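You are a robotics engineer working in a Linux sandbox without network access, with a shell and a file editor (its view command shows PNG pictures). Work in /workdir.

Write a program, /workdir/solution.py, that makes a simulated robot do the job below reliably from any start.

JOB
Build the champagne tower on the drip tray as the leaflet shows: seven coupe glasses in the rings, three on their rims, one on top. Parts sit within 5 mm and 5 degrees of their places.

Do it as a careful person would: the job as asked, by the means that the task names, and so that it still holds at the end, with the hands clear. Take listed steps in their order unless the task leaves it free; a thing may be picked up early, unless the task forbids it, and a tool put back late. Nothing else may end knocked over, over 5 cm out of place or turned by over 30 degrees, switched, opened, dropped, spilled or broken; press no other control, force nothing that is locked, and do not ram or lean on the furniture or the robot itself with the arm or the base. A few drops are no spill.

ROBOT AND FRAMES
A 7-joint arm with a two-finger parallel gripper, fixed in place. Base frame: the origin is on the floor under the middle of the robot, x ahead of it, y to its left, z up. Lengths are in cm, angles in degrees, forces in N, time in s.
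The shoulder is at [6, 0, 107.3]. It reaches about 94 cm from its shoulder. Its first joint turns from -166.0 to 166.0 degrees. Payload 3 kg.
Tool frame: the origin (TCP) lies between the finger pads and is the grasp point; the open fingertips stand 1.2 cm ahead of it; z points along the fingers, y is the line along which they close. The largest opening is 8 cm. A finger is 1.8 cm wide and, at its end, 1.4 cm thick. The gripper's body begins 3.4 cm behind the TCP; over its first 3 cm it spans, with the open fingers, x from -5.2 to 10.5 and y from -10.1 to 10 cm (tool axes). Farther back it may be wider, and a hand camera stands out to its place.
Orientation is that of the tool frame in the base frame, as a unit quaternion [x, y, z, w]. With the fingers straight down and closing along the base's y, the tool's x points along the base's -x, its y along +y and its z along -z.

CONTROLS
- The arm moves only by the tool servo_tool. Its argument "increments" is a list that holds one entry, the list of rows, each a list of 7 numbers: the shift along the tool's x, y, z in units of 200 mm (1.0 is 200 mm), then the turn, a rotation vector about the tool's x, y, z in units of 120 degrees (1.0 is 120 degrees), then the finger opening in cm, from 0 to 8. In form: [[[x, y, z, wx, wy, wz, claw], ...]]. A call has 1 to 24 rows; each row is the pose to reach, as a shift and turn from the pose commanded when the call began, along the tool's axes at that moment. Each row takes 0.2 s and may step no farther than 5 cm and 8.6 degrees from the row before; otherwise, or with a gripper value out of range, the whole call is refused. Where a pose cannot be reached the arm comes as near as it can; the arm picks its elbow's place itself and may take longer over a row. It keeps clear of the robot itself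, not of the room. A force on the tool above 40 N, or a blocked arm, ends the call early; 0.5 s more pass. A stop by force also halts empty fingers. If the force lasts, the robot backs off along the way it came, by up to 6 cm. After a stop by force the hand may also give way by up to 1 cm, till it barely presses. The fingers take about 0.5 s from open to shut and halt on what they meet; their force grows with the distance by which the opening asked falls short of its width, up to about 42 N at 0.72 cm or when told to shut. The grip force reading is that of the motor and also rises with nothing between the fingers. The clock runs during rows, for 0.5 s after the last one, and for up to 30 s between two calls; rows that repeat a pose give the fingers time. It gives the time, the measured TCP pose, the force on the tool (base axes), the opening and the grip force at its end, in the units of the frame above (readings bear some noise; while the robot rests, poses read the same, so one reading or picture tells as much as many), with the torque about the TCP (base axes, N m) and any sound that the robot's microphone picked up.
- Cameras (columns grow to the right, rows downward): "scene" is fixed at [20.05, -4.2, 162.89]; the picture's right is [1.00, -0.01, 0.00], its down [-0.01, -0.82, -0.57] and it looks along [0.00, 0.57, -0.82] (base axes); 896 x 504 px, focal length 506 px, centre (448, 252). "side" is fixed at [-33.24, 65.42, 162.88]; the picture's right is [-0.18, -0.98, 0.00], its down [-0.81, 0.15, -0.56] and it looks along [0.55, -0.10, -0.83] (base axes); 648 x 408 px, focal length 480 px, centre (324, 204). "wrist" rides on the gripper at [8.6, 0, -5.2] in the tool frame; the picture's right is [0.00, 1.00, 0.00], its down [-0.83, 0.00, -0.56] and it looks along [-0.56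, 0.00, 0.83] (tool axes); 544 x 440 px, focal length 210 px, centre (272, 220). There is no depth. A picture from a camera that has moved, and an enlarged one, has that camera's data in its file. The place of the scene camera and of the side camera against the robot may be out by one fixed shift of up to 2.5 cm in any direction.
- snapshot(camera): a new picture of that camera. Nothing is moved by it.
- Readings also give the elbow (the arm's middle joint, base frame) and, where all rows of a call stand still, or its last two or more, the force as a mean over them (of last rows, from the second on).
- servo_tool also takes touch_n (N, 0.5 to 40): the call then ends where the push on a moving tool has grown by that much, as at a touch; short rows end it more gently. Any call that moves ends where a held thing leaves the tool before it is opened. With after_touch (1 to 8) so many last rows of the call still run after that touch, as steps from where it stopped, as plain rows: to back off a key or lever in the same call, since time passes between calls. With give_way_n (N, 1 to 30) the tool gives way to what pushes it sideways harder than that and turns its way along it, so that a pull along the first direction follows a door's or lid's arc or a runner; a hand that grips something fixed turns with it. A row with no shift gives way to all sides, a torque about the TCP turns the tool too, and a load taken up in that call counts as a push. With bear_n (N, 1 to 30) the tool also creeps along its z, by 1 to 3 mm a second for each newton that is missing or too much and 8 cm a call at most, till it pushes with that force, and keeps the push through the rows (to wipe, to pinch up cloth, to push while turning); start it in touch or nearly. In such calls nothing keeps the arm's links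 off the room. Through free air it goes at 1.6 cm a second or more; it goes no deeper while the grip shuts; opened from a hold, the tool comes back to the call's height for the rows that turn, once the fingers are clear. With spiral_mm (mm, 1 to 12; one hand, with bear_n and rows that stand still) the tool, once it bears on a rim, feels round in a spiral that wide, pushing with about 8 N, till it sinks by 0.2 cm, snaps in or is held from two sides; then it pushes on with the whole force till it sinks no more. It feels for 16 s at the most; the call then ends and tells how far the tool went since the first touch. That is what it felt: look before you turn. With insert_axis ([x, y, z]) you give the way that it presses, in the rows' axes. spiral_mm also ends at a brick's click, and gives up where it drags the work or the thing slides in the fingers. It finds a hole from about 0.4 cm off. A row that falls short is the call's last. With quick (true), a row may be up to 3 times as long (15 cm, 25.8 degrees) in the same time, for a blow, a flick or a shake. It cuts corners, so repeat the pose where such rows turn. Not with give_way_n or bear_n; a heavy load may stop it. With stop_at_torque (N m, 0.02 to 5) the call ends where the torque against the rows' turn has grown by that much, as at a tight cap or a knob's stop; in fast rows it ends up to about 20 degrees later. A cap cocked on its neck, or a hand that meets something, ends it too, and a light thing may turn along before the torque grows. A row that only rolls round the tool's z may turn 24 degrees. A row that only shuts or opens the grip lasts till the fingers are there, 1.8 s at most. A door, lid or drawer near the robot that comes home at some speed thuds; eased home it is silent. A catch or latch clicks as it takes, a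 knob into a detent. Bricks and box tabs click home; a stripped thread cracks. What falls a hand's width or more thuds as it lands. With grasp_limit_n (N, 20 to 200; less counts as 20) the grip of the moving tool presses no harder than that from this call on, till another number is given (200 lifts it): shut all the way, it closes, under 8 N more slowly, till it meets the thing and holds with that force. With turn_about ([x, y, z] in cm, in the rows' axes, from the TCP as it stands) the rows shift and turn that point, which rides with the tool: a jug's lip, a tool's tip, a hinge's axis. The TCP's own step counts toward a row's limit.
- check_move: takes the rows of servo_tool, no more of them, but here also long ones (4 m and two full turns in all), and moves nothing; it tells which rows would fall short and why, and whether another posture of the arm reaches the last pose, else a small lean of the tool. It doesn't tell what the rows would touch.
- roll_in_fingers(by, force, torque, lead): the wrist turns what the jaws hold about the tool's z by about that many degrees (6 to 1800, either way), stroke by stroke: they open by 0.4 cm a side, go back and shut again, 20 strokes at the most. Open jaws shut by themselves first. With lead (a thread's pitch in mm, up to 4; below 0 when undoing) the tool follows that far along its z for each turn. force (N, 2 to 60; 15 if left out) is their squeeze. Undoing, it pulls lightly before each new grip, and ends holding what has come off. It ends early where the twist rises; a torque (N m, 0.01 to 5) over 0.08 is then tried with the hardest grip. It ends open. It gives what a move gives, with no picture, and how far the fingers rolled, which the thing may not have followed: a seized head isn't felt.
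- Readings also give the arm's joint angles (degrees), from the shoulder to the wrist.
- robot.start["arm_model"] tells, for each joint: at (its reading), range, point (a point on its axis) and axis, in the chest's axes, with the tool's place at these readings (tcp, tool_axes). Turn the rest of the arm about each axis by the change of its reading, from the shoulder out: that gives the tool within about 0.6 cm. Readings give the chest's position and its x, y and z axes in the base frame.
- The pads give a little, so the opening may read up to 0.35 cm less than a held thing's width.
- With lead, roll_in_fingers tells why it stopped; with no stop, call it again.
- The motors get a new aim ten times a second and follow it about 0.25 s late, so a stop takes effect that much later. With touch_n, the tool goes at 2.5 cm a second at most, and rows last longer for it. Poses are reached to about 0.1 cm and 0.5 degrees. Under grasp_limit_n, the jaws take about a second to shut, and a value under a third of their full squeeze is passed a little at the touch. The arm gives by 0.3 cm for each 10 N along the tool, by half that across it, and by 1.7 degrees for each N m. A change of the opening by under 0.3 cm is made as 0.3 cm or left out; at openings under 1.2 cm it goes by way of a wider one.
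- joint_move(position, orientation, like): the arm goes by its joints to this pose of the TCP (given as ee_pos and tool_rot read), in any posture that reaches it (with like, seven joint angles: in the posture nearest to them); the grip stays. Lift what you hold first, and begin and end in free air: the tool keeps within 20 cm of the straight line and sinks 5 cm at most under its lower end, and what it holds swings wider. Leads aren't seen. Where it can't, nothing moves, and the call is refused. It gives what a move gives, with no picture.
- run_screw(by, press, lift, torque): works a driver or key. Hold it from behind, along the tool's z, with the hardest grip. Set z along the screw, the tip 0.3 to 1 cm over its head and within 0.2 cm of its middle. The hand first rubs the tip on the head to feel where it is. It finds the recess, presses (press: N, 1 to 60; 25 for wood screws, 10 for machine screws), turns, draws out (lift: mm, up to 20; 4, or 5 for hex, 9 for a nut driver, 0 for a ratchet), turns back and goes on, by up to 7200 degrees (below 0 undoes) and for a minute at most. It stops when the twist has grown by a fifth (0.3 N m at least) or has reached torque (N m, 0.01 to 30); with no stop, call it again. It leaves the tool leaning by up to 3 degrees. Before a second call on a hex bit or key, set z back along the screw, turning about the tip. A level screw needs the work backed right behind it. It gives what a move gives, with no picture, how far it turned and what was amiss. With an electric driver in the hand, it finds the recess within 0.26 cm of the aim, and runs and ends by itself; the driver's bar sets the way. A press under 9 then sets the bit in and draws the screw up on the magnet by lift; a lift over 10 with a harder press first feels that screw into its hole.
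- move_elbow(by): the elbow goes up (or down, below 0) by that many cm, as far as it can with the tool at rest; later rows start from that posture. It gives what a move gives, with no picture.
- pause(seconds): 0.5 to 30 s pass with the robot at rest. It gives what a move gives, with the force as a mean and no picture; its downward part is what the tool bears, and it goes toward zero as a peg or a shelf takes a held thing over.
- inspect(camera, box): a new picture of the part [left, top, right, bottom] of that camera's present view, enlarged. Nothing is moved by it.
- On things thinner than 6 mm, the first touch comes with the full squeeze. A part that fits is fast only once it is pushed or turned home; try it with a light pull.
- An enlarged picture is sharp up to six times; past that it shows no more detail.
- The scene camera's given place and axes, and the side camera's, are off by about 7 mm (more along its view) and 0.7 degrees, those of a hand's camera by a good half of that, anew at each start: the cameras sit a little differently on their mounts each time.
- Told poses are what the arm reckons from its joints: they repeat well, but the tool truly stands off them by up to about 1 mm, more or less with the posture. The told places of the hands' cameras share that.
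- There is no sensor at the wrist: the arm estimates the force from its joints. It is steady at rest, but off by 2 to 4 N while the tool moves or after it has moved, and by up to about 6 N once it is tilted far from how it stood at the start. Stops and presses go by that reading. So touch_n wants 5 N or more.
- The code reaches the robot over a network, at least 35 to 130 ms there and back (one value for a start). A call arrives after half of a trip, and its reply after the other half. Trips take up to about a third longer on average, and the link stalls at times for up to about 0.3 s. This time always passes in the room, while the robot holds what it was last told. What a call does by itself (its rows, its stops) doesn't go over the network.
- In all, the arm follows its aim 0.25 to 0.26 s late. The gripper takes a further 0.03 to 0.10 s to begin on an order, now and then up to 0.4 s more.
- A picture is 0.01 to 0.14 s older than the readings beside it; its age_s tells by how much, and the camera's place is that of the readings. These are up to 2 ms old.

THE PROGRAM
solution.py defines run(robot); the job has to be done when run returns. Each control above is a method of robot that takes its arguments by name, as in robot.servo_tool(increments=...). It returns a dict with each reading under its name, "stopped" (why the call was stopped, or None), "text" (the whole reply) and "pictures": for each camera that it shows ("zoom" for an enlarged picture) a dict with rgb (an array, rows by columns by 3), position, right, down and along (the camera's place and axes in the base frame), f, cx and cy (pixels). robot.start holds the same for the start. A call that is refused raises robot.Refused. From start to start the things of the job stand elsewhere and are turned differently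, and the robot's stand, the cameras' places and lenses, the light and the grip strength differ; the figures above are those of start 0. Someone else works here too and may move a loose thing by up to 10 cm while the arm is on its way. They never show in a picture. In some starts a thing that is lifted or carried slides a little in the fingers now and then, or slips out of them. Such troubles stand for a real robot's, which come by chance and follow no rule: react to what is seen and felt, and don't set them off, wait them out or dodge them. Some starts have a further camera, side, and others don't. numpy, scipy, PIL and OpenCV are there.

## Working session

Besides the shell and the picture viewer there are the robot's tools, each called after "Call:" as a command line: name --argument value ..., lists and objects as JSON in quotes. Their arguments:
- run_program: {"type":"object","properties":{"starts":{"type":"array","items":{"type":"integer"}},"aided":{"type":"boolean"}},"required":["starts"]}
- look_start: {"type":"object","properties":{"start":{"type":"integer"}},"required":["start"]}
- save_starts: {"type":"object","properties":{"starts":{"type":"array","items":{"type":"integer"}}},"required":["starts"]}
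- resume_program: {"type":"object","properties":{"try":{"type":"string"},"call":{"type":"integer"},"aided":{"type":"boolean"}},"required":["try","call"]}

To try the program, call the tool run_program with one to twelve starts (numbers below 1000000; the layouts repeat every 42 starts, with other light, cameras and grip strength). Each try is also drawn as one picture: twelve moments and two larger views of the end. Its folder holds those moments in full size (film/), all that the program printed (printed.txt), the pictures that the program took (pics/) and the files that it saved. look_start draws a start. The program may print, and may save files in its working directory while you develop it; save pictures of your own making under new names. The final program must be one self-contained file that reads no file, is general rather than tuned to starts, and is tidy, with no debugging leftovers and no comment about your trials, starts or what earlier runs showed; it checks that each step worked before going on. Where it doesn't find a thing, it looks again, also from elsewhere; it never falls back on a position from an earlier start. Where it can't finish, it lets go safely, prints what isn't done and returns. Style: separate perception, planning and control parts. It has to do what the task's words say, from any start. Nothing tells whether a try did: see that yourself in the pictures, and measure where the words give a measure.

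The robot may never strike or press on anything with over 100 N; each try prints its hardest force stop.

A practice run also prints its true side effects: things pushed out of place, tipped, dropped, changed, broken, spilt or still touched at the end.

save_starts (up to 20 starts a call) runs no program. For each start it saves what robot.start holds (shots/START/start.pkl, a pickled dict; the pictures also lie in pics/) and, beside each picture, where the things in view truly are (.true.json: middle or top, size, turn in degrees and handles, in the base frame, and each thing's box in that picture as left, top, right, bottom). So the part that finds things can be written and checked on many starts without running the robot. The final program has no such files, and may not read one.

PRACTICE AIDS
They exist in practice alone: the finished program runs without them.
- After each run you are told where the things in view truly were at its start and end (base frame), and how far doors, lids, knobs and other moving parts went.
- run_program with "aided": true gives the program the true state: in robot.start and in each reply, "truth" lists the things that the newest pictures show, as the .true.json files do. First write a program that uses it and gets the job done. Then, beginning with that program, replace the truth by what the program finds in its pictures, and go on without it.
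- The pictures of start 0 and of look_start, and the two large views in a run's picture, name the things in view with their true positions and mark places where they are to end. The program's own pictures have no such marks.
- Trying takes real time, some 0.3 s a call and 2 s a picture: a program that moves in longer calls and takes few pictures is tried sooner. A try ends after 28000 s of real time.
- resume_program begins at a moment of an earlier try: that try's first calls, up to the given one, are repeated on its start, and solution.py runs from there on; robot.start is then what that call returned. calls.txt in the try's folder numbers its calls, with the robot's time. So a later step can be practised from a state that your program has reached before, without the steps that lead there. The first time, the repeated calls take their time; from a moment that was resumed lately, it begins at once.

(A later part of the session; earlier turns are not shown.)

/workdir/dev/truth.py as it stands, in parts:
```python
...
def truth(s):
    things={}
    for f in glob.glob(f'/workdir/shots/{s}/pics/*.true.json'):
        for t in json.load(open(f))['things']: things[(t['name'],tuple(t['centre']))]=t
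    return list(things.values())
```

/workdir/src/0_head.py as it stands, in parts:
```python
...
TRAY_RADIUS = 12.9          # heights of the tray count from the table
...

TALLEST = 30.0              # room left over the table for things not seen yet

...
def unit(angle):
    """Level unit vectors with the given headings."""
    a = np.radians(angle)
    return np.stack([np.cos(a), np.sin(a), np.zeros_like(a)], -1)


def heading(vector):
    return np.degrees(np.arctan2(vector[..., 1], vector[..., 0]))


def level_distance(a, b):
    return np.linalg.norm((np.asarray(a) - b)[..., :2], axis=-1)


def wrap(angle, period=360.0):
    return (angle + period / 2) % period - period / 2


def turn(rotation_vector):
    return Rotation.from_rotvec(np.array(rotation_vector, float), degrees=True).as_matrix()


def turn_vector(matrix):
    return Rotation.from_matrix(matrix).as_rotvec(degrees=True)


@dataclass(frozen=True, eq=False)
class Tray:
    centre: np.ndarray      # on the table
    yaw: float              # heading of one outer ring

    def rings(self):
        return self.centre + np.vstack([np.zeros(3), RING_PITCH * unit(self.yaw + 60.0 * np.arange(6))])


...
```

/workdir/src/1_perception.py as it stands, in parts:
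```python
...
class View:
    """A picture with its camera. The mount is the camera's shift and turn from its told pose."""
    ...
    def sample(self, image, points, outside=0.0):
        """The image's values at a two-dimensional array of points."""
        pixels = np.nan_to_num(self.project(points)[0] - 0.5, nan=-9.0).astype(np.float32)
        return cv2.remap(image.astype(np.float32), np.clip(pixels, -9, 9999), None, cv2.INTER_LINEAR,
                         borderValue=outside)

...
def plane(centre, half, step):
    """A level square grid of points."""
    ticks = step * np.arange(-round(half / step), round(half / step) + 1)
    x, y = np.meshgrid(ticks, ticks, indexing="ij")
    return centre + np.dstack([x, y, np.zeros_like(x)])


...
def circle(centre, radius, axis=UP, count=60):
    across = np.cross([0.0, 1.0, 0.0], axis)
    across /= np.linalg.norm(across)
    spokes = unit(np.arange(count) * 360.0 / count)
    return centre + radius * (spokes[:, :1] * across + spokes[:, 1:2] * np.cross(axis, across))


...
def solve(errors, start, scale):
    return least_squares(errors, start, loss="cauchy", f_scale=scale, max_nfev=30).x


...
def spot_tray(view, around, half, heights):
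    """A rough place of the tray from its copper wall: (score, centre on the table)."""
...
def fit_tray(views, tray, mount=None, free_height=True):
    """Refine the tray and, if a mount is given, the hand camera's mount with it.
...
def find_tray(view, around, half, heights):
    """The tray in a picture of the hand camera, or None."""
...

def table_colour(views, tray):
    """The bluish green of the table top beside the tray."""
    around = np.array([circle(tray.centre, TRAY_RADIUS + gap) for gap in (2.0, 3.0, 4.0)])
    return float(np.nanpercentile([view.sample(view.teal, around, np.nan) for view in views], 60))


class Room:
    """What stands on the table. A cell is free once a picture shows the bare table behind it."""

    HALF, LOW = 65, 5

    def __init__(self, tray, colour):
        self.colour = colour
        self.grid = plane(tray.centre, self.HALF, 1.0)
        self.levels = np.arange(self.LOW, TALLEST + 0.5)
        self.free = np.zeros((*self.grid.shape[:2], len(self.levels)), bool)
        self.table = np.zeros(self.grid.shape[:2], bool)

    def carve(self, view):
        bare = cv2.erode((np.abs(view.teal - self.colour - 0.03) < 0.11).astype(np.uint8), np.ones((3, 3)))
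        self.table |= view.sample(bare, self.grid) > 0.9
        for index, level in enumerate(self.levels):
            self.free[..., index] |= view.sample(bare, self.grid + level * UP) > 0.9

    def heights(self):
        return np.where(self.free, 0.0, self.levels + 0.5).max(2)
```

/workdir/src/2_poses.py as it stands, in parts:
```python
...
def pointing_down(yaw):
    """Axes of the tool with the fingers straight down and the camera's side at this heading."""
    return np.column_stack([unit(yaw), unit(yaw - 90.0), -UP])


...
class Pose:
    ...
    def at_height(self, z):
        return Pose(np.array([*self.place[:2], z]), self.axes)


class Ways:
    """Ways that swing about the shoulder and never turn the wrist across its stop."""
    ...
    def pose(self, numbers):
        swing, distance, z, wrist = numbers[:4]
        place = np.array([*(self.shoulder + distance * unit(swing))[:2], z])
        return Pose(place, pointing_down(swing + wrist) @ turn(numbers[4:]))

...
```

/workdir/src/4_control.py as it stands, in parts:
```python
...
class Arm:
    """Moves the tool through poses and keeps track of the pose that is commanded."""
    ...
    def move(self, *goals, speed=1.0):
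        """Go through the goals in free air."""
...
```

View /workdir/v/m1.png

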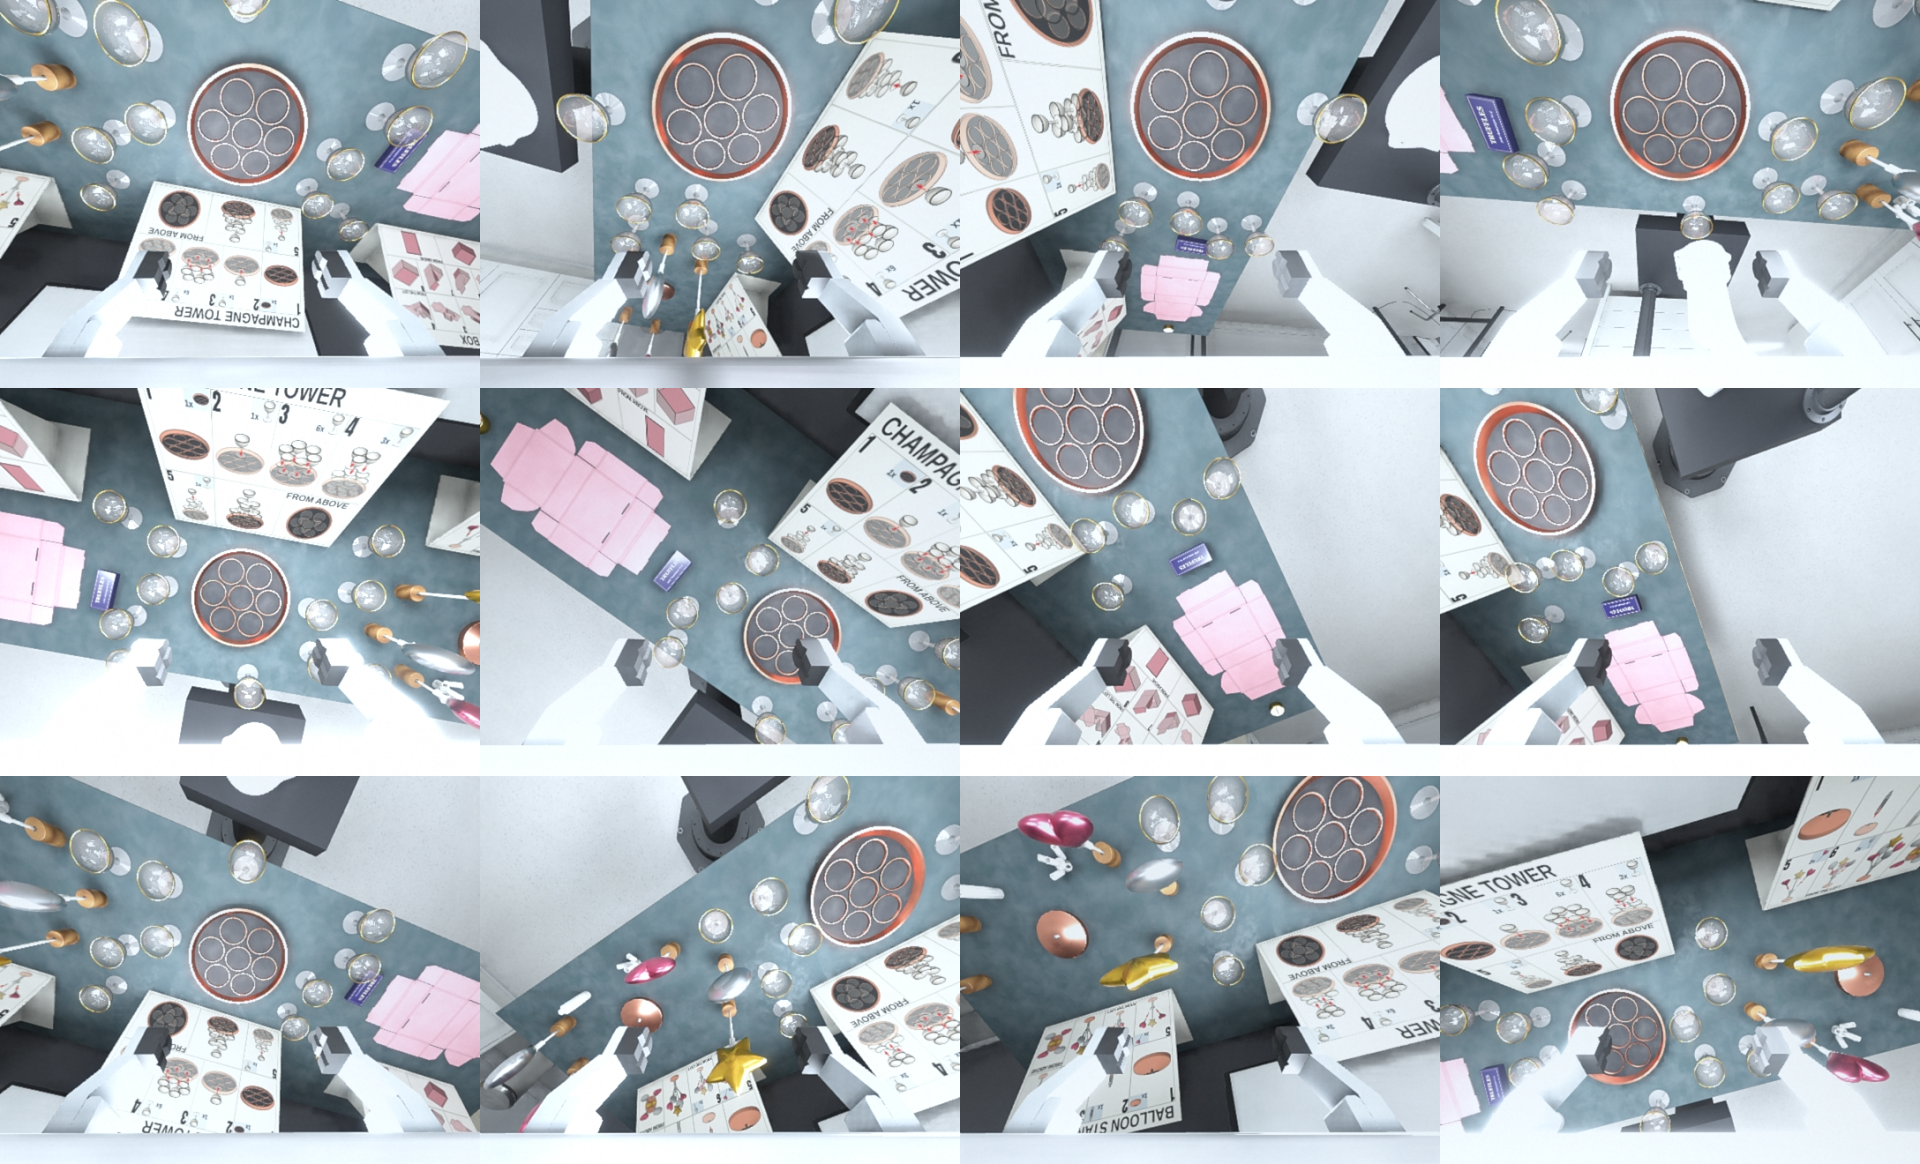

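```bash
cd /workdir && cat > src/3a_kin.py <<'EOF'


class Kinematics:
    """The arm's joints for many poses at once."""

    SPARE = np.array([4.0, 6.0, 6.0, 6.0, 10.0, 8.0, 12.0])     # kept from the joints' ends
    LEAST_BEND = 48.0

    def __init__(self, start):
        model = start["arm_model"]
        chest, origin = np.array(start["chest axes"], float).T, np.array(start["chest position"], float)
        self.home = np.array(model["at"], float)
        self.points = origin + np.array(model["point"]) @ chest.T
        self.axes = np.array(model["axis"]) @ chest.T
        self.axes /= np.linalg.norm(self.axes, axis=1, keepdims=True)
        self.tool = Pose(origin + chest @ model["tcp"], chest @ np.array(model["tool_axes"]).T)
        self.low, self.high = np.array(model["range"], float).T + [self.SPARE, -self.SPARE]
        self.low[3] = self.LEAST_BEND
        self.shoulder = self.points[0]
        self.ways = Ways(self.shoulder)

    def forward(self, joints):
        """Points and axes of the joints, and place and axes of the tool."""
        rotation, shift = np.tile(np.eye(3), (len(joints), 1, 1)), np.zeros((len(joints), 3))
        points, axes = [], []
        for point, axis, angle in zip(self.points, self.axes, (joints - self.home).T):
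            points.append(rotation @ point + shift)
            axes.append(rotation @ axis)
            rotation = rotation @ turn(angle[:, None] * axis)
            shift = points[-1] - rotation @ point
        return np.stack(points, 1), np.stack(axes, 1), rotation @ self.tool.place + shift, rotation @ self.tool.axes

    def inverse(self, places, axes):
        """Joint angles with the elbow up, and whether they reach each pose with some travel to spare."""
        swing = heading(places - self.shoulder)
        wrist = (heading(axes[:, :, 1]) + 90.0 - swing - Ways.WRIST_STOP) % 360 + Ways.WRIST_STOP
        joints = np.tile([0.0, 15.0, 0.0, 115.0, 0.0, 55.0, 0.0], (len(places), 1))
        joints[:, 0], joints[:, 6] = swing, 180.0 - wrist
        moving = [0, 1, 3, 4, 5, 6]
        for _ in range(12):
            points, spins, place, tool_axes = self.forward(joints)
            twist = np.radians(turn_vector(axes @ tool_axes.transpose(0, 2, 1)))
            miss = np.hstack([places - place, 20 * twist])
            slopes = np.dstack([np.cross(spins, place[:, None] - points), 20 * spins])[:, moving]
            step = np.degrees(np.linalg.solve(slopes @ slopes.transpose(0, 2, 1) + 2 * np.eye(6),
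                                              slopes @ miss[..., None])[..., 0])
            joints[:, moving] += step / np.maximum(1.0, np.abs(step).max(1, keepdims=True) / 25)
        inside = np.all((joints > self.low) & (joints < self.high), 1)
        return joints, inside & (np.linalg.norm(miss, axis=1) < 0.2)

    def reaches(self, pose):
        return bool(self.inverse(pose.place[None], pose.axes[None])[1][0])
EOF
cat src/0_head.py src/1_perception.py src/2_poses.py src/3a_kin.py > dev/lib.py
cat > dev/t_kin.py <<'EOF'
import sys,pickle,time; sys.path.insert(0,'dev')
from lib import *; from truth import truth
np.set_printoptions(precision=1,suppress=True,linewidth=200)
st=pickle.load(open('shots/0/start.pkl','rb')); K=Kinematics(st)
print(K.forward(np.array([st['joint angles']]))[2:],st['ee_pos'])
for z in(82,110,120,134):
  for w,l in((180,0),(180,20),(360,0),(360,20),(360,35),(360,50),(270,0),(270,25),(270,-25),(100,25)):
    rs=np.arange(8,100,1.)
    P=[K.ways.pose(np.array([30,r,z,w,0,l,0])) for r in rs]
    t=time.time(); q,ok=K.inverse(np.array([p.place for p in P]),np.array([p.axes for p in P]))
    print(z,w,l,(rs[ok].min(),rs[ok].max(),ok.sum()) if ok.any() else None,q[ok][[0,-1]].ravel() if ok.any() else '','%.3f'%(time.time()-t))
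for s in range(0,40):
    T=truth(s); tr=[t for t in T if t['name']=='drip tray'][0]; Q=turn([0,0,tr['yaw']])
    print(s,(np.array([6,0,74])-tr['centre'])@Q, [( (np.array(t['centre'])-tr['centre'])@Q,wrap(t['yaw']-tr['yaw'])) for t in T if t['name']=='tower leaflet'])
EOF
python dev/t_kin.py | sed 's/np.float64//g; s/np.int64//g' | cut -c1-200
```

```text
(array([[-13.5,  46.6, 105.4]]), array([[[-1.,  0., -0.],
        [ 0.,  1.,  0.],
        [ 0.,  0., -1.]]])) [-13.57, 46.55, 105.4]
82 180 0 ((34.0), (79.0), (46)) [ 30.    1.9   0.  166.3   0.   11.8  -0.   30.   65.9   0.   51.   -0.   63.1  -0. ] 0.010
82 180 20 ((26.0), (71.0), (46)) [ 30.   -2.9   0.  167.5  -0.   35.4  -0.   30.   62.6   0.   54.4  -0.   83.   -0. ] 0.009
82 360 0 ((34.0), (79.0), (46)) [  30.     1.9    0.   166.3    0.    11.8 -180.    30.    65.9    0.    50.9   -0.    63.2 -180. ] 0.009
82 360 20 ((39.0), (85.0), (47)) [  30.    11.5    0.   166.9   -0.   -18.5 -180.    30.    68.9    0.    51.9   -0.    39.2 -180. ] 0.009
82 360 35 ((58.0), (88.0), (31)) [  30.    31.3    0.   137.6   -0.   -23.9 -180.    30.    72.6    0.    52.     0.    20.5 -180. ] 0.010
82 360 50 ((76.0), (89.0), (14)) [  30.    53.4    0.   100.7   -0.   -24.1 -180.    30.    76.4    0.    53.2    0.     0.4 -180. ] 0.009
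82 270 0 ((34.0), (79.0), (46)) [ 30.    1.9   0.  166.3   0.   11.8 -90.   30.   65.9   0.   50.9  -0.   63.2 -90. ] 0.009
82 270 25 ((29.0), (78.0), (50)) [ 34.3  -1.9   0.  167.6 -58.9  29.5 -30.   35.2  65.6   0.   52.8 -27.3  66.6 -72.7] 0.008
82 270 -25 ((29.0), (78.0), (50)) [  25.7   -1.9    0.   167.6   58.9   29.5 -150.    24.8   65.6    0.    52.8   27.3   66.6 -107.3] 0.008
82 100 25 ((29.0), (77.0), (49)) [ 24.6  -1.2   0.  166.4  50.2  32.1  27.7  24.6  67.1   0.   49.2  25.3  72.5  64.9] 0.008
110 180 0 ((17.0), (75.0), (59)) [ 30.  -80.4   0.  167.8  -0.   92.6  -0.   30.   42.1   0.   52.   -0.   85.9  -0. ] 0.008
110 180 20 ((8.0), (67.0), (60)) [ 30.  -82.6   0.  165.5  -0.  117.1  -0.   30.   41.6   0.   50.2  -0.  108.2  -0. ] 0.008
110 360 0 ((17.0), (75.0), (59)) [  30.   -80.4    0.   167.8   -0.    92.6 -180.    30.    42.2    0.    51.9   -0.    85.9 -180. ] 0.008
110 360 20 ((31.0), (83.0), (53)) [  30.   -60.5    0.   167.9    0.    52.6 -180.    30.    46.2    0.    51.2   -0.    62.6 -180. ] 0.008
110 360 35 ((39.0), (88.0), (50)) [  30.   -46.1    0.   167.9    0.    23.2 -180.    30.    50.6    0.    50.1   -0.    44.3 -180. ] 0.008
110 360 50 ((45.0), (91.0), (47)) [  30.   -30.5    0.   167.     0.    -6.4 -180.    30.    53.6    0.    52.7    0.    23.7 -180. ] 0.008
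110 270 0 ((17.0), (75.0), (59)) [ 30.  -80.4   0.  167.8  -0.   92.6 -90.   30.   42.1   0.   52.   -0.   85.9 -90. ] 0.008
110 270 25 ((14.0), (75.0), (62)) [ 65.2 -81.1   0.  167.9 -21.2 107.  -58.6  36.5  43.5   0.   51.7 -24.8  88.1 -81.9] 0.008
110 270 -25 ((14.0), (75.0), (62)) [  -5.3  -81.1    0.   167.9   21.2  107.  -121.5   23.4   43.5    0.    51.7   24.8   88.1  -98.1] 0.008
110 100 25 ((8.0), (73.0), (66)) [-17.7 -89.1   0.  167.8  15.4 121.9  38.1  23.3  42.    0.   53.4  23.9  92.1  72.6] 0.008
120 180 0 ((8.0), (71.0), (64)) [ 30.  -89.    0.  152.3  -0.  116.6  -0.   30.   35.    0.   49.   -0.   96.   -0. ] 0.008
120 180 20 ((8.0), (62.0), (55)) [ 30.  -73.5   0.  147.9  -0.  125.6  -0.   30.   31.6   0.   51.8  -0.  116.6  -0. ] 0.008
120 360 0 ((8.0), (71.0), (64)) [  30.   -88.9    0.   152.3   -0.   116.6 -180.    30.    35.     0.    48.9   -0.    96.1 -180. ] 0.008
120 360 20 ((16.0), (79.0), (64)) [  30.   -92.     0.   160.1    0.    91.9 -180.    30.    36.2    0.    53.4   -0.    70.4 -180. ] 0.008
120 360 35 ((22.0), (85.0), (64)) [  30.   -92.9    0.   167.8    0.    70.1 -180.    30.    41.8    0.    50.8   -0.    52.4 -180. ] 0.008
120 360 50 ((37.0), (89.0), (53)) [  30.   -61.     0.   167.9    0.    23.1 -180.    30.    45.6    0.    52.1    0.    32.3 -180. ] 0.008
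120 270 0 ((8.0), (71.0), (64)) [ 29.9 -88.9   0.  152.3  -0.  116.6 -90.1  30.   35.    0.   48.9  -0.   96.  -90. ] 0.008
120 270 25 ((8.0), (71.0), (64)) [ 85.9 -80.4   0.  150.6 -17.9 129.5 -43.2  37.3  35.3   0.   51.  -25.   96.5 -84.9] 0.008
120 270 -25 ((8.0), (71.0), (64)) [ -25.9  -80.4    0.   150.6   17.9  129.5 -136.9   22.6   35.3    0.    51.    24.9   96.5  -95.1] 0.008
120 100 25 ((8.0), (69.0), (62)) [-19.1 -78.4   0.  150.   16.2 129.   38.9  22.5  34.2   0.   51.9  24.2 100.9  75.7] 0.008
134 180 0 ((8.0), (61.0), (54)) [ 30.  -70.7   0.  124.9  -0.  125.8  -0.   30.   20.6   0.   49.8  -0.  109.7  -0. ] 0.008
134 180 20 ((8.0), (52.0), (45)) [ 30.  -58.9   0.  120.   -0.  138.9  -0.   30.   19.6   0.   48.2  -0.  132.2  -0. ] 0.009
134 360 0 ((8.0), (61.0), (54)) [  30.   -70.7    0.   124.9   -0.   125.8 -180.    30.    20.6    0.    49.7   -0.   109.7 -180. ] 0.008
134 360 20 ((8.0), (71.0), (64)) [  30.   -84.1    0.   132.4   -0.   111.6 -180.    30.    24.7    0.    50.4   -0.    84.9 -180. ] 0.008
134 360 35 ((10.0), (78.0), (69)) [  30.   -92.8    0.   140.6   -0.    97.2 -180.    30.    29.3    0.    50.2   -0.    65.5 -180. ] 0.009
134 360 50 ((19.0), (83.0), (65)) [  30.   -91.9    0.   152.4    0.    69.5 -180.    30.    32.     0.    54.1    0.    43.9 -180. ] 0.008
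134 270 0 ((8.0), (61.0), (54)) [ 29.9 -70.7   0.  124.9  -0.  125.8 -90.1  30.   20.6   0.   49.7  -0.  109.7 -90. ] 0.009
134 270 25 ((8.0), (62.0), (55)) [ 89.1 -64.4   0.  123.1 -20.3 141.4 -44.6  39.2  22.8   0.   49.5 -26.3 109.9 -89.4] 0.008
134 270 -25 ((8.0), (62.0), (55)) [ -29.2  -64.4    0.   123.1   20.3  141.4 -135.5   20.7   22.8    0.    49.5   26.3  109.9  -90.6] 0.008
134 100 25 ((8.0), (60.0), (53)) [-21.9 -62.9   0.  122.5  18.5 141.3  40.4  20.5  22.4   0.   49.   26.1 114.9  80.3] 0.008
0 [ 25.7 -48.2  -0.9] []
1 [ 10.7 -53.3  -0.9] []
2 [  5.7 -48.3  -0.9] []
3 [ 11.5 -41.5  -0.9] [(array([ 0. , 27.4, 12.4]), 0.0)]
4 [-24.3 -53.2  -0.9] []
5 [  5.7 -53.2  -0.9] [(array([-8.6, 27. , 12.4]), -5.0)]
6 [ 16.5 -41.5  -0.9] [(array([-3.4, 26.8, 12.4]), 2.0)]
7 [ 20.8 -58.3  -0.9] []
8 [-13.6 -61.5  -0.9] []
9 [ 25.7 -48.2  -0.9] [(array([ 2.8, 27.9, 12.4]), 1.0)]
10 [ 15.8 -48.3  -0.9] [(array([-3.7, 27.2, 12.4]), 1.0)]
11 [ 10.7 -48.2  -0.9] []
12 [ 10.7 -48.2  -0.9] [(array([ 2.8, 26.5, 12.4]), 4.0)]
13 [ 15.8 -53.2  -0.9] []
14 [  5.1 -54.4  -0.9] [(array([-0.2, 27.9, 12.4]), 3.0)]
15 [ 21.5 -51.5  -0.9] [(array([ 1.3, 27. , 12.4]), 1.0)]
16 [ 16.4 -41.2  -0.9] []
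17 [ 15.8 -53.2  -0.9] []
18 [ 15.7 -58.3  -0.9] []
19 [ 11.5 -46.5  -0.9] [(array([ 1.1, 28.1, 12.4]), 1.0)]
20 [ 16.5 -51.5  -0.9] [(array([11.2, 27.6, 12.4]), 1.0)]
21 [ 10.7 -48.2  -0.9] []
22 [ 15.7 -58.3  -0.9] []
23 [ 16.5 -41.5  -0.9] [(array([ 3. , 28.7, 12.4]), 3.0)]
24 [ 25.7 -48.2  -0.9] [(array([-1.9, 28.1, 12.4]), -1.0)]
25 [ 16.5 -46.5  -0.9] [(array([ 2. , 28.1, 12.4]), 3.0)]
26 [  7.3 -53.2  -0.9] []
27 [ 12.2 -53.2  -0.9] []
28 [ 25.7 -48.2  -0.9] []
29 [ 20.8 -58.3  -0.9] [(array([ 4.5, 26.5, 12.4]), 3.0)]
30 [ 10.7 -58.3  -0.9] []
31 [  5.7 -53.2  -0.9] []
32 [ 11.5 -41.5  -0.9] [(array([ 0.2, 28.2, 12.4]), 0.0)]
33 [ 25.7 -48.2  -0.9] []
34 [ 20.8 -58.3  -0.9] []
35 [-19.2 -58.3  -0.9] []
36 [ 10.7 -53.3  -0.9] [(array([-3. , 26.1, 12.4]), 3.0)]
37 [  6.5 -41.5  -0.9] []
38 [ 16.5 -56.5  -0.9] []
39 [ 10.7 -48.2  -0.9] [(array([-5.2, 27.2, 12.4]), -4.0)]
```

```bash
cd /workdir && python - <<'EOF'
import re
s=open('src/1_perception.py').read()
i=s.index('def table_colour')
s=s[:i]+'''def table_colour(views, tray):
    """The bluish green of the table top beside the tray."""
    around = np.array([circle(tray.centre, TRAY_RADIUS + gap) for gap in (2.0, 3.0, 4.0)])
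    return float(np.nanpercentile([view.sample(view.teal, around, np.nan) for view in views], 60))


def bare_table(view, colour):
    return cv2.erode((np.abs(view.teal - colour - 0.03) < 0.11).astype(np.uint8), np.ones((3, 3)))


def find_leaflet(views, tray, colour):
    """The leaflet near the tray: a patch of table that no picture shows bare, with paper over it."""
    step, best = 0.5, (0.45, None)
    grid = plane(tray.centre, 55.0, step)
    bare = np.max([view.sample(bare_table(view, colour), grid) for view in views], 0)
    along, back = np.meshgrid(np.arange(-40, 40.1, step), np.arange(TRAY_RADIUS - 3, 40, step), indexing="ij")
    width, margin, depth = round(LEAFLET_WIDTH / step), 4, 12
    for yaw in np.arange(0.0, 360.0, 1.0):
        cells = (along[..., None] * unit(yaw - 90.0) + back[..., None] * unit(yaw) + 55.0) / step
        sums = cv2.integral(ndimage.map_coordinates(bare, [cells[..., 0], cells[..., 1]], order=1))

        def mean(left, right, near, far):
            i, j = np.ogrid[margin:len(sums) - width - margin, margin:sums.shape[1] - depth]
            total = sums[i + right, j + far] - sums[i + left, j + far] - sums[i + right, j + near] + sums[i + left, j + near]
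            return total / (right - left) / (far - near)

        sides = mean(-margin, 0, 0, depth) + mean(width, width + margin, 0, depth)
        score = 0.6 * mean(0, width, -margin, 0) + 0.2 * sides - 2 * mean(0, width, 0, depth)
        i, j = np.unravel_index(score.argmax(), score.shape)
        if score[i, j] > best[0]:
            edge = (along[i + margin, 0] + LEAFLET_WIDTH / 2) * unit(yaw - 90.0) + back[0, j + margin] * unit(yaw)
            best = (score[i, j], Leaflet(tray.centre + edge, yaw))
    print(best[0])
    return best[1]
'''
open('src/1_perception.py','w').write(s)
s=open('src/0_head.py').read()
s=s.replace('''TALLEST =''','''LEAFLET_WIDTH = 42.0
LEAFLET_DEPTH = 19.5
LEAFLET_HEIGHT = 26.5
LEAFLET_SLOPE = 2.0         # rise of its face for each cm back

TALLEST =''')
s=s.replace('''@dataclass(frozen=True, eq=False)
class Glass:''','''@dataclass(frozen=True, eq=False)
class Leaflet:
    edge: np.ndarray        # middle of its front edge on the table
    yaw: float              # heading of one who reads it


@dataclass(frozen=True, eq=False)
class Glass:''')
open('src/0_head.py','w').write(s)
EOF
cat src/0_head.py src/1_perception.py src/2_poses.py src/3a_kin.py > dev/lib.py
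cat > dev/t_leaf.py <<'EOF'
import sys,pickle,time,glob; sys.path.insert(0,'dev'); sys.path.insert(0,'.')
from lib import *; from truth import truth; from mont import montage
np.set_printoptions(precision=2,suppress=True,linewidth=200)
for d in sorted(glob.glob('runs/008_*')):
    s=int(d.split('start')[1]); L=pickle.load(open(d+'/log.pkl','rb')); tray=Tray(*L['tray'])
    V=[View(p,L['mount']) for tag,p in L['log'] if tag in('pan',)]
    t=time.time(); lf=find_leaflet(V,tray,table_colour(V,tray)); print(s,lf,time.time()-t)
    for t in truth(s)+L['truth']:
        if t['name']=='tower leaflet': print('   true',np.array(t['centre'])-9.65*unit(t['yaw']+90),t['yaw']+90)
EOF
python dev/t_leaf.py
```

```text
0.7269763493298219
15 Leaflet(edge=array([75.08, 17.66, 74.04]), yaw=np.float64(2.0)) 0.2638998031616211
   true [74.85 20.03 87.3 ] 1.0
   true [74.85 20.03 87.3 ] 1.0
0.7028175961023436
27 Leaflet(edge=array([ 64.61, -40.62,  74.  ]), yaw=np.float64(313.0)) 0.2613863945007324
   true [ 66.64 -38.83  87.3 ] -48.0
0.7455774889460632
3 Leaflet(edge=array([65.39, 12.96, 74.03]), yaw=np.float64(0.0)) 0.25648021697998047
   true [65.25 11.5  87.3 ] 0.0
   true [65.25 11.5  87.3 ] 0.0
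0.707091264774857
7 Leaflet(edge=array([44.64, 69.79, 74.08]), yaw=np.float64(46.0)) 0.26169443130493164
   true [45.3  68.56 87.3 ] 46.0
```

```bash
cd /workdir && sed -i '/    print(best\[0\])/d' src/1_perception.py && cat > dev/survey_main.py <<'EOF'

import pickle,time
def run(robot):
    K=Kinematics(robot.start); sh=K.shoulder
    ways=K.ways; arm=Arm(robot,ways); log=[]
    def snap(tag,cam='wrist'):
        r=robot.snapshot(camera=cam); log.append((tag,r['pictures'][cam])); return r['pictures'][cam]
    sc,c=spot_tray(View(robot.start['pictures']['scene']),sh,90,np.arange(61,92,3.))
    def P(pt,z,wrist,lean=0):
        return Pose(np.array([*pt[:2],z]),pointing_down(heading(pt-sh)+wrist)@turn([0,lean,0]))
    z=c[2]+36
    arm.move(arm.aim.at_height(z),P(c,z,180))
    v=View(snap('pan')); tray=find_tray(v,c,15,c[2]+np.arange(-8,9,2.))
    views=[v]; c=tray.centre
    for h,w,l in((34,95,0),(19,140,18),(19,220,-18),(34,265,0),(34,350,0)):
        arm.move(P(c,c[2]+h,w,l)); views.append(View(snap('pan')))
    tray,mount,sup=fit_tray(views,tray,np.zeros(6)); c=tray.centre
    lf=find_leaflet(views,tray,table_colour(views,tray))
    out=unit(lf.yaw); right=unit(lf.yaw-90)
    J=[]
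    def elbow(k):
        a=arm.reading['joint angles']; p=arm.pose; t=arm.reading['clock']
        if abs(a[2])<20: return
        if k: arm.reading=robot.move_elbow(by=30.)
        else:
            q,ok=K.inverse(p.place[None],p.axes[None])
            arm.reading=robot.joint_move(position=list(map(float,arm.aim.place)),orientation=list(map(float,Rotation.from_matrix(arm.aim.axes).as_quat())),like=list(map(float,q[0])))
        J.append((k,a,arm.reading['joint angles'],np.round(arm.pose.place-p.place,2),round(arm.reading['clock']-t,1),arm.reading['text'][:100])); arm.aim=arm.pose
    elbow(1)
    for n,(x,y,h) in enumerate(((-15,8,38),(-34,12,38),(-34,-16,38),(-36,-26,58),(-42,-4,58),(-30,16,58),(0,12,58),(-12,-10,58),(0,-32,58),(16,-10,58),(32,16,58),(44,-4,58),(36,-26,58),(32,-16,38),(34,12,38),(15,8,38))):
        cam=c+x*right+y*out; r=level_distance(cam,sh); az=heading(cam-sh)
        cand=[ways.pose(np.array([az,rr,c[2]+h,355,0,35,0])) for rr in sorted(np.arange(20,90,2.),key=lambda v:abs(v+4-r))]
        q,ok=K.inverse(np.array([p.place for p in cand]),np.array([p.axes for p in cand])); ok&=(q[:,1]>-60)&(q[:,3]>56)
        pose=cand[ok.argmax()]
        try: arm.move(pose)
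        except Trouble as e: J.append(e)
        J.append((n,round(r),round(level_distance(pose.place,sh)),arm.reading['joint angles'])); snap('grid'); elbow(n%2)
    pickle.dump(dict(log=log,mount=mount,tray=(tray.centre,tray.yaw),truth=arm.reading.get('truth'),J=J),open('log.pkl','wb'))
EOF
cat src/0_head.py src/1_perception.py src/2_poses.py src/3a_kin.py src/4_control.py dev/survey_main.py > solution.py
```

```text
(no output)
```

Call:
run_program --starts '[0,4,6,8,20,24]' --aided true

```text
start 0: the program crashed; ended at 64 s after 47 calls; force stops 0; side effects: none; picture: runs/009_start0/film.png
truly, at the start (base frame, cm): drip tray middle [21.9, 52.3, 74.9], turned -45.0 degrees; coupe glass middle [6.0, 68.2, 78.4], turned -36.0 degrees; coupe glass middle [36.2, 38.0, 78.4], turned -45.0 degrees; coupe glass middle [2.1, 56.5, 78.4], turned -45.0 degrees; coupe glass middle [29.5, 17.5, 78.4], turned 14.0 degrees; coupe glass middle [16.4, 71.4, 78.4], turned -45.0 degrees; coupe glass middle [41.0, 45.9, 78.4], turned -42.0 degrees; coupe glass middle [-5.2, 63.4, 78.4], turned -10.0 degrees; coupe glass middle [34.8, 27.6, 78.4], turned -46.0 degrees; coupe glass middle [6.9, 82.4, 78.4], turned 14.0 degrees; coupe glass middle [56.0, 44.3, 78.4], turned -53.0 degrees; coupe glass middle [3.6, 44.5, 78.4], turned 41.0 degrees; truffle pack middle [-7.1, 75.0, 74.9], turned 41.0 degrees
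truly, at the end (base frame, cm): drip tray middle [21.9, 52.3, 74.9], turned -45.0 degrees; coupe glass middle [6.0, 68.2, 78.4], turned -36.0 degrees; coupe glass middle [36.2, 38.0, 78.4], turned -45.0 degrees; coupe glass middle [2.1, 56.5, 78.4], turned -45.0 degrees; coupe glass middle [29.5, 17.5, 78.4], turned 14.0 degrees; coupe glass middle [16.4, 71.4, 78.4], turned -45.0 degrees; coupe glass middle [41.0, 45.9, 78.4], turned -42.0 degrees; coupe glass middle [-5.2, 63.4, 78.4], turned -10.0 degrees; coupe glass middle [34.8, 27.6, 78.4], turned -46.0 degrees; coupe glass middle [6.9, 82.4, 78.4], turned 14.0 degrees; coupe glass middle [56.0, 44.3, 78.4], turned -53.0 degrees; coupe glass middle [3.6, 44.5, 78.4], turned 41.0 degrees; round balloon middle [46.6, 24.1, 85.2], turned -43.0 degrees; star balloon middle [59.5, 28.4, 88.6], turned -50.0 degrees; tower leaflet middle [40.0, 71.2, 87.3], turned -47.0 degrees; heart balloon middle [46.9, 9.6, 84.5], turned -57.0 degrees
truly, parts that move: pink favor box inner wall turns from 90 (shut) to 0 (open) degrees: -0 at the start, -0 to -0 on the way, -0 at the end; pink favor box right front ear turns from 90 (shut) to 0 (open) degrees: -0 at the start, -0 to -0 on the way, -0 at the end; pink favor box wall top turns from 90 (shut) to 0 (open) degrees: -0 at the start, -0 to -0 on the way, -0 at the end; pink favor box left front ear turns from 90 (shut) to 0 (open) degrees: -0 at the start, -0 to -0 on the way, -0 at the end
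Traceback (most recent call last):
  File "solution.py", line 625, in run
    pickle.dump(dict(log=log,mount=mount,tray=(tray.centre,tray.yaw),truth=arm.reading.get('truth'),J=J),open('log.pkl','wb'))
    ~~~~~~~~~~~^^^^^^^^^^^^^^^^^^^^^^^^^^^^^^^^^^^^^^^^^^^^^^^^^^^^^^^^^^^^^^^^^^^^^^^^^^^^^^^^^^^^^^^^^^^^^^^^^^^^^^^^^^^^^^^
_pickle.PicklingError: Can't pickle <class '<run_path>.Trouble'>: import of module '<run_path>' failed

start 4: the program ran to its end; ended at 61 s after 47 calls; force stops 0; side effects: none; picture: runs/009_start4/film.png
truly, at the start (base frame, cm): drip tray middle [60.8, 20.5, 74.9], turned -45.0 degrees; coupe glass middle [33.2, 19.9, 78.4], turned -130.0 degrees; coupe glass middle [73.3, 4.0, 78.4], turned -35.0 degrees; coupe glass middle [42.0, 28.4, 78.4], turned -32.0 degrees; coupe glass middle [56.7, -1.3, 78.4], turned 46.0 degrees; coupe glass middle [48.5, 40.3, 78.4], turned -13.0 degrees; coupe glass middle [81.6, 16.2, 78.4], turned -47.0 degrees; coupe glass middle [37.1, 37.1, 78.4], turned -45.0 degrees; coupe glass middle [67.3, -6.5, 78.4], turned -91.0 degrees; coupe glass middle [55.6, 55.0, 78.4], turned 138.0 degrees; coupe glass middle [91.0, 8.1, 78.4], turned -144.0 degrees; coupe glass middle [44.6, 11.3, 78.4], turned -61.0 degrees; truffle pack middle [31.8, 43.1, 74.9], turned 41.0 degrees
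truly, at the end (base frame, cm): drip tray middle [60.8, 20.5, 74.9], turned -45.0 degrees; coupe glass middle [33.2, 19.9, 78.4], turned -130.0 degrees; coupe glass middle [73.3, 4.0, 78.4], turned -35.0 degrees; coupe glass middle [42.0, 28.4, 78.4], turned -32.0 degrees; coupe glass middle [56.7, -1.3, 78.4], turned 46.0 degrees; coupe glass middle [48.5, 40.3, 78.4], turned -13.0 degrees; coupe glass middle [81.6, 16.2, 78.4], turned -47.0 degrees; coupe glass middle [37.1, 37.1, 78.4], turned -45.0 degrees; coupe glass middle [67.3, -6.5, 78.4], turned -91.0 degrees; coupe glass middle [55.6, 55.0, 78.4], turned 138.0 degrees; coupe glass middle [91.0, 8.1, 78.4], turned -144.0 degrees; coupe glass middle [44.6, 11.3, 78.4], turned -61.0 degrees; round balloon middle [85.5, -7.7, 85.2], turned -43.0 degrees; star balloon middle [98.4, -3.4, 88.6], turned -50.0 degrees; tower leaflet middle [82.0, 40.5, 87.3], turned -46.0 degrees; heart balloon middle [85.8, -22.2, 84.5], turned -57.0 degrees
truly, parts that move: pink favor box inner wall turns from 90 (shut) to 0 (open) degrees: -0 at the start, -0 to -0 on the way, -0 at the end; pink favor box wall top turns from 90 (shut) to 0 (open) degrees: -0 at the start, -0 to -0 on the way, -0 at the end; pink favor box right front ear turns from 90 (shut) to 0 (open) degrees: -0 at the start, -0 to -0 on the way, -0 at the end; pink favor box left front ear turns from 90 (shut) to 0 (open) degrees: -0 at the start, -0 to -0 on the way, -0 at the end

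start 6: the program ran to its end; ended at 59 s after 46 calls; force stops 0; side effects: none; picture: runs/009_start6/film.png
truly, at the start (base frame, cm): drip tray middle [47.5, 16.5, 74.9], turned -90.0 degrees; coupe glass middle [47.4, 39.6, 78.4], turned -89.0 degrees; coupe glass middle [43.3, -8.4, 78.4], turned -101.0 degrees; coupe glass middle [36.5, 33.5, 78.4], turned -90.0 degrees; coupe glass middle [28.5, 8.0, 78.4], turned -104.0 degrees; coupe glass middle [58.5, 36.4, 78.4], turned 175.0 degrees; coupe glass middle [55.9, -2.8, 78.4], turned -120.0 degrees; coupe glass middle [30.4, 49.5, 78.4], turned -134.0 degrees; coupe glass middle [32.5, -7.0, 78.4], turned 69.0 degrees; coupe glass middle [61.1, 51.7, 78.4], turned 156.0 degrees; coupe glass middle [73.2, -10.5, 78.4], turned -48.0 degrees; coupe glass middle [30.8, 23.9, 78.4], turned -88.0 degrees; tower leaflet middle [74.3, 19.9, 87.3], turned -88.0 degrees; round balloon middle [45.0, -20.8, 85.2], turned -88.0 degrees; star balloon middle [57.2, -27.0, 88.6], turned -95.0 degrees
truly, at the end (base frame, cm): drip tray middle [47.5, 16.5, 74.9], turned -90.0 degrees; coupe glass middle [47.4, 39.6, 78.4], turned -89.0 degrees; coupe glass middle [43.3, -8.4, 78.4], turned -101.0 degrees; coupe glass middle [36.5, 33.5, 78.4], turned -90.0 degrees; coupe glass middle [28.5, 8.0, 78.4], turned -104.0 degrees; coupe glass middle [58.5, 36.4, 78.4], turned 175.0 degrees; coupe glass middle [55.9, -2.8, 78.4], turned -120.0 degrees; coupe glass middle [30.4, 49.5, 78.4], turned -134.0 degrees; coupe glass middle [32.5, -7.0, 78.4], turned 69.0 degrees; coupe glass middle [61.1, 51.7, 78.4], turned 156.0 degrees; coupe glass middle [73.2, -10.5, 78.4], turned -48.0 degrees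; coupe glass middle [30.8, 23.9, 78.4], turned -88.0 degrees; round balloon middle [45.0, -20.8, 85.2], turned -88.0 degrees; star balloon middle [57.2, -27.0, 88.6], turned -95.0 degrees; tower leaflet middle [74.3, 19.9, 87.3], turned -88.0 degrees; heart balloon middle [35.0, -31.4, 84.5], turned -102.0 degrees
truly, parts that move: pink favor box inner wall turns from 90 (shut) to 0 (open) degrees: -0 at the start, -0 to -0 on the way, -0 at the end; pink favor box right front ear turns from 90 (shut) to 0 (open) degrees: -0 at the start, -0 to -0 on the way, -0 at the end; pink favor box wall top turns from 90 (shut) to 0 (open) degrees: -0 at the start, -0 to -0 on the way, -0 at the end; pink favor box left front ear turns from 90 (shut) to 0 (open) degrees: -0 at the start, -0 to -0 on the way, -0 at the end

start 8: the program ran to its end; ended at 65 s after 50 calls; force stops 0; side effects: none; picture: runs/009_start8/film.png
truly, at the start (base frame, cm): drip tray middle [61.3, 30.1, 74.9], turned -49.0 degrees; coupe glass middle [46.0, 41.5, 78.4], turned -45.0 degrees; coupe glass middle [75.7, 11.6, 78.4], turned -41.0 degrees; coupe glass middle [35.5, 28.0, 78.4], turned 45.0 degrees; coupe glass middle [62.2, 3.7, 78.4], turned -50.0 degrees; coupe glass middle [52.4, 52.8, 78.4], turned 33.0 degrees; coupe glass middle [81.4, 22.4, 78.4], turned -128.0 degrees; coupe glass middle [33.4, 39.6, 78.4], turned -49.0 degrees; coupe glass middle [72.0, -2.1, 78.4], turned -39.0 degrees; coupe glass middle [48.2, 65.1, 78.4], turned -36.0 degrees; coupe glass middle [87.5, 10.0, 78.4], turned -34.0 degrees; coupe glass middle [47.0, 13.0, 78.4], turned 91.0 degrees
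truly, at the end (base frame, cm): drip tray middle [61.3, 30.1, 74.9], turned -49.0 degrees; coupe glass middle [46.0, 41.5, 78.4], turned -45.0 degrees; coupe glass middle [75.7, 11.6, 78.4], turned -41.0 degrees; coupe glass middle [35.5, 28.0, 78.4], turned 45.0 degrees; coupe glass middle [62.2, 3.7, 78.4], turned -50.0 degrees; coupe glass middle [52.4, 52.8, 78.4], turned 33.0 degrees; coupe glass middle [81.4, 22.4, 78.4], turned -128.0 degrees; coupe glass middle [33.4, 39.6, 78.4], turned -49.0 degrees; coupe glass middle [72.0, -2.1, 78.4], turned -39.0 degrees; coupe glass middle [48.2, 65.1, 78.4], turned -36.0 degrees; coupe glass middle [87.5, 10.0, 78.4], turned -34.0 degrees; coupe glass middle [47.0, 13.0, 78.4], turned 91.0 degrees; round balloon middle [85.5, -0.6, 85.2], turned -43.0 degrees; star balloon middle [98.4, 3.7, 88.6], turned -50.0 degrees; tower leaflet middle [84.3, 45.2, 87.3], turned -45.0 degrees
truly, parts that move: pink favor box inner wall turns from 90 (shut) to 0 (open) degrees: -0 at the start, -0 to -0 on the way, -0 at the end; pink favor box right front ear turns from 90 (shut) to 0 (open) degrees: -0 at the start, -0 to -0 on the way, -0 at the end; pink favor box wall top turns from 90 (shut) to 0 (open) degrees: -0 at the start, -0 to -0 on the way, -0 at the end; pink favor box left front ear turns from 90 (shut) to 0 (open) degrees: -0 at the start, -0 to -0 on the way, -0 at the end

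start 20: the program ran to its end; ended at 68 s after 51 calls; force stops 0; side effects: none; picture: runs/009_start20/film.png
truly, at the start (base frame, cm): drip tray middle [57.5, 16.5, 74.9], turned -90.0 degrees; coupe glass middle [57.6, 36.6, 78.4], turned -94.0 degrees; coupe glass middle [58.2, -3.4, 78.4], turned -90.0 degrees; coupe glass middle [38.0, 41.9, 78.4], turned -133.0 degrees; coupe glass middle [37.0, 6.0, 78.4], turned -130.0 degrees; coupe glass middle [67.0, 33.9, 78.4], turned -90.0 degrees; coupe glass middle [67.3, -4.2, 78.4], turned -93.0 degrees; coupe glass middle [48.6, 44.4, 78.4], turned -94.0 degrees; coupe glass middle [43.7, -11.0, 78.4], turned -31.0 degrees; coupe glass middle [76.7, 39.2, 78.4], turned -88.0 degrees; coupe glass middle [67.5, -15.0, 78.4], turned 80.0 degrees; coupe glass middle [38.2, 22.8, 78.4], turned 164.0 degrees; round balloon middle [55.0, -20.9, 85.2], turned -88.0 degrees; heart balloon middle [45.0, -31.4, 84.5], turned -102.0 degrees; star balloon middle [67.2, -27.0, 88.6], turned -95.0 degrees; tower leaflet middle [85.1, 5.3, 87.3], turned -89.0 degrees
truly, at the end (base frame, cm): drip tray middle [57.5, 16.5, 74.9], turned -90.0 degrees; coupe glass middle [57.6, 36.6, 78.4], turned -94.0 degrees; coupe glass middle [58.2, -3.4, 78.4], turned -90.0 degrees; coupe glass middle [38.0, 41.9, 78.4], turned -133.0 degrees; coupe glass middle [37.0, 6.0, 78.4], turned -130.0 degrees; coupe glass middle [67.0, 33.9, 78.4], turned -90.0 degrees; coupe glass middle [67.3, -4.2, 78.4], turned -93.0 degrees; coupe glass middle [48.6, 44.4, 78.4], turned -94.0 degrees; coupe glass middle [43.7, -11.0, 78.4], turned -31.0 degrees; coupe glass middle [76.7, 39.2, 78.4], turned -88.0 degrees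; coupe glass middle [67.5, -15.0, 78.4], turned 80.0 degrees; coupe glass middle [38.2, 22.8, 78.4], turned 164.0 degrees; round balloon middle [55.0, -20.9, 85.2], turned -88.0 degrees; star balloon middle [67.2, -27.0, 88.6], turned -95.0 degrees; tower leaflet middle [85.1, 5.3, 87.3], turned -89.0 degrees; heart balloon middle [45.0, -31.4, 84.5], turned -102.0 degrees
truly, parts that move: pink favor box inner wall turns from 90 (shut) to 0 (open) degrees: -0 at the start, -0 to -0 on the way, -0 at the end; pink favor box wall top turns from 90 (shut) to 0 (open) degrees: -0 at the start, -0 to -0 on the way, -0 at the end; pink favor box right front ear turns from 90 (shut) to 0 (open) degrees: -0 at the start, -0 to -0 on the way, -0 at the end; pink favor box left front ear turns from 90 (shut) to 0 (open) degrees: -0 at the start, -0 to -0 on the way, -0 at the end

start 24: the program ran to its end; ended at 61 s after 47 calls; force stops 0; side effects: none; picture: runs/009_start24/film.png
truly, at the start (base frame, cm): drip tray middle [21.9, 52.3, 74.9], turned -45.0 degrees; coupe glass middle [-13.8, 60.7, 78.4], turned -89.0 degrees; coupe glass middle [32.0, 32.9, 78.4], turned -40.0 degrees; coupe glass middle [-0.2, 49.0, 78.4], turned -30.0 degrees; coupe glass middle [22.3, 25.3, 78.4], turned 174.0 degrees; coupe glass middle [12.1, 69.7, 78.4], turned -58.0 degrees; coupe glass middle [41.1, 46.8, 78.4], turned -45.0 degrees; coupe glass middle [2.0, 61.0, 78.4], turned -46.0 degrees; coupe glass middle [34.8, 20.0, 78.4], turned -30.0 degrees; coupe glass middle [13.5, 84.2, 78.4], turned -135.0 degrees; coupe glass middle [50.3, 41.5, 78.4], turned 164.0 degrees; coupe glass middle [10.0, 37.9, 78.4], turned -133.0 degrees; round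 balloon middle [46.6, 24.1, 85.2], turned -43.0 degrees; tower leaflet middle [40.4, 73.5, 87.3], turned -46.0 degrees; star balloon middle [59.5, 28.4, 88.6], turned -50.0 degrees; heart balloon middle [46.9, 9.6, 84.5], turned -57.0 degrees
truly, at the end (base frame, cm): drip tray middle [21.9, 52.3, 74.9], turned -45.0 degrees; coupe glass middle [-13.8, 60.7, 78.4], turned -89.0 degrees; coupe glass middle [32.0, 32.9, 78.4], turned -40.0 degrees; coupe glass middle [-0.2, 49.0, 78.4], turned -30.0 degrees; coupe glass middle [22.3, 25.3, 78.4], turned 174.0 degrees; coupe glass middle [12.1, 69.7, 78.4], turned -58.0 degrees; coupe glass middle [41.1, 46.8, 78.4], turned -45.0 degrees; coupe glass middle [2.0, 61.0, 78.4], turned -46.0 degrees; coupe glass middle [34.8, 20.0, 78.4], turned -30.0 degrees; coupe glass middle [13.5, 84.2, 78.4], turned -135.0 degrees; coupe glass middle [50.3, 41.5, 78.4], turned 164.0 degrees; coupe glass middle [10.0, 37.9, 78.4], turned -133.0 degrees; round balloon middle [46.6, 24.1, 85.2], turned -43.0 degrees; star balloon middle [59.5, 28.4, 88.6], turned -50.0 degrees; heart balloon middle [46.9, 9.6, 84.5], turned -57.0 degrees; tower leaflet middle [40.4, 73.5, 87.3], turned -46.0 degrees
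truly, parts that move: pink favor box inner wall turns from 90 (shut) to 0 (open) degrees: -0 at the start, -0 to -0 on the way, -0 at the end; pink favor box right front ear turns from 90 (shut) to 0 (open) degrees: -0 at the start, -0 to -0 on the way, -0 at the end; pink favor box wall top turns from 90 (shut) to 0 (open) degrees: -0 at the start, -0 to -0 on the way, -0 at the end; pink favor box left front ear turns from 90 (shut) to 0 (open) degrees: -0 at the start, -0 to -0 on the way, -0 at the end
```

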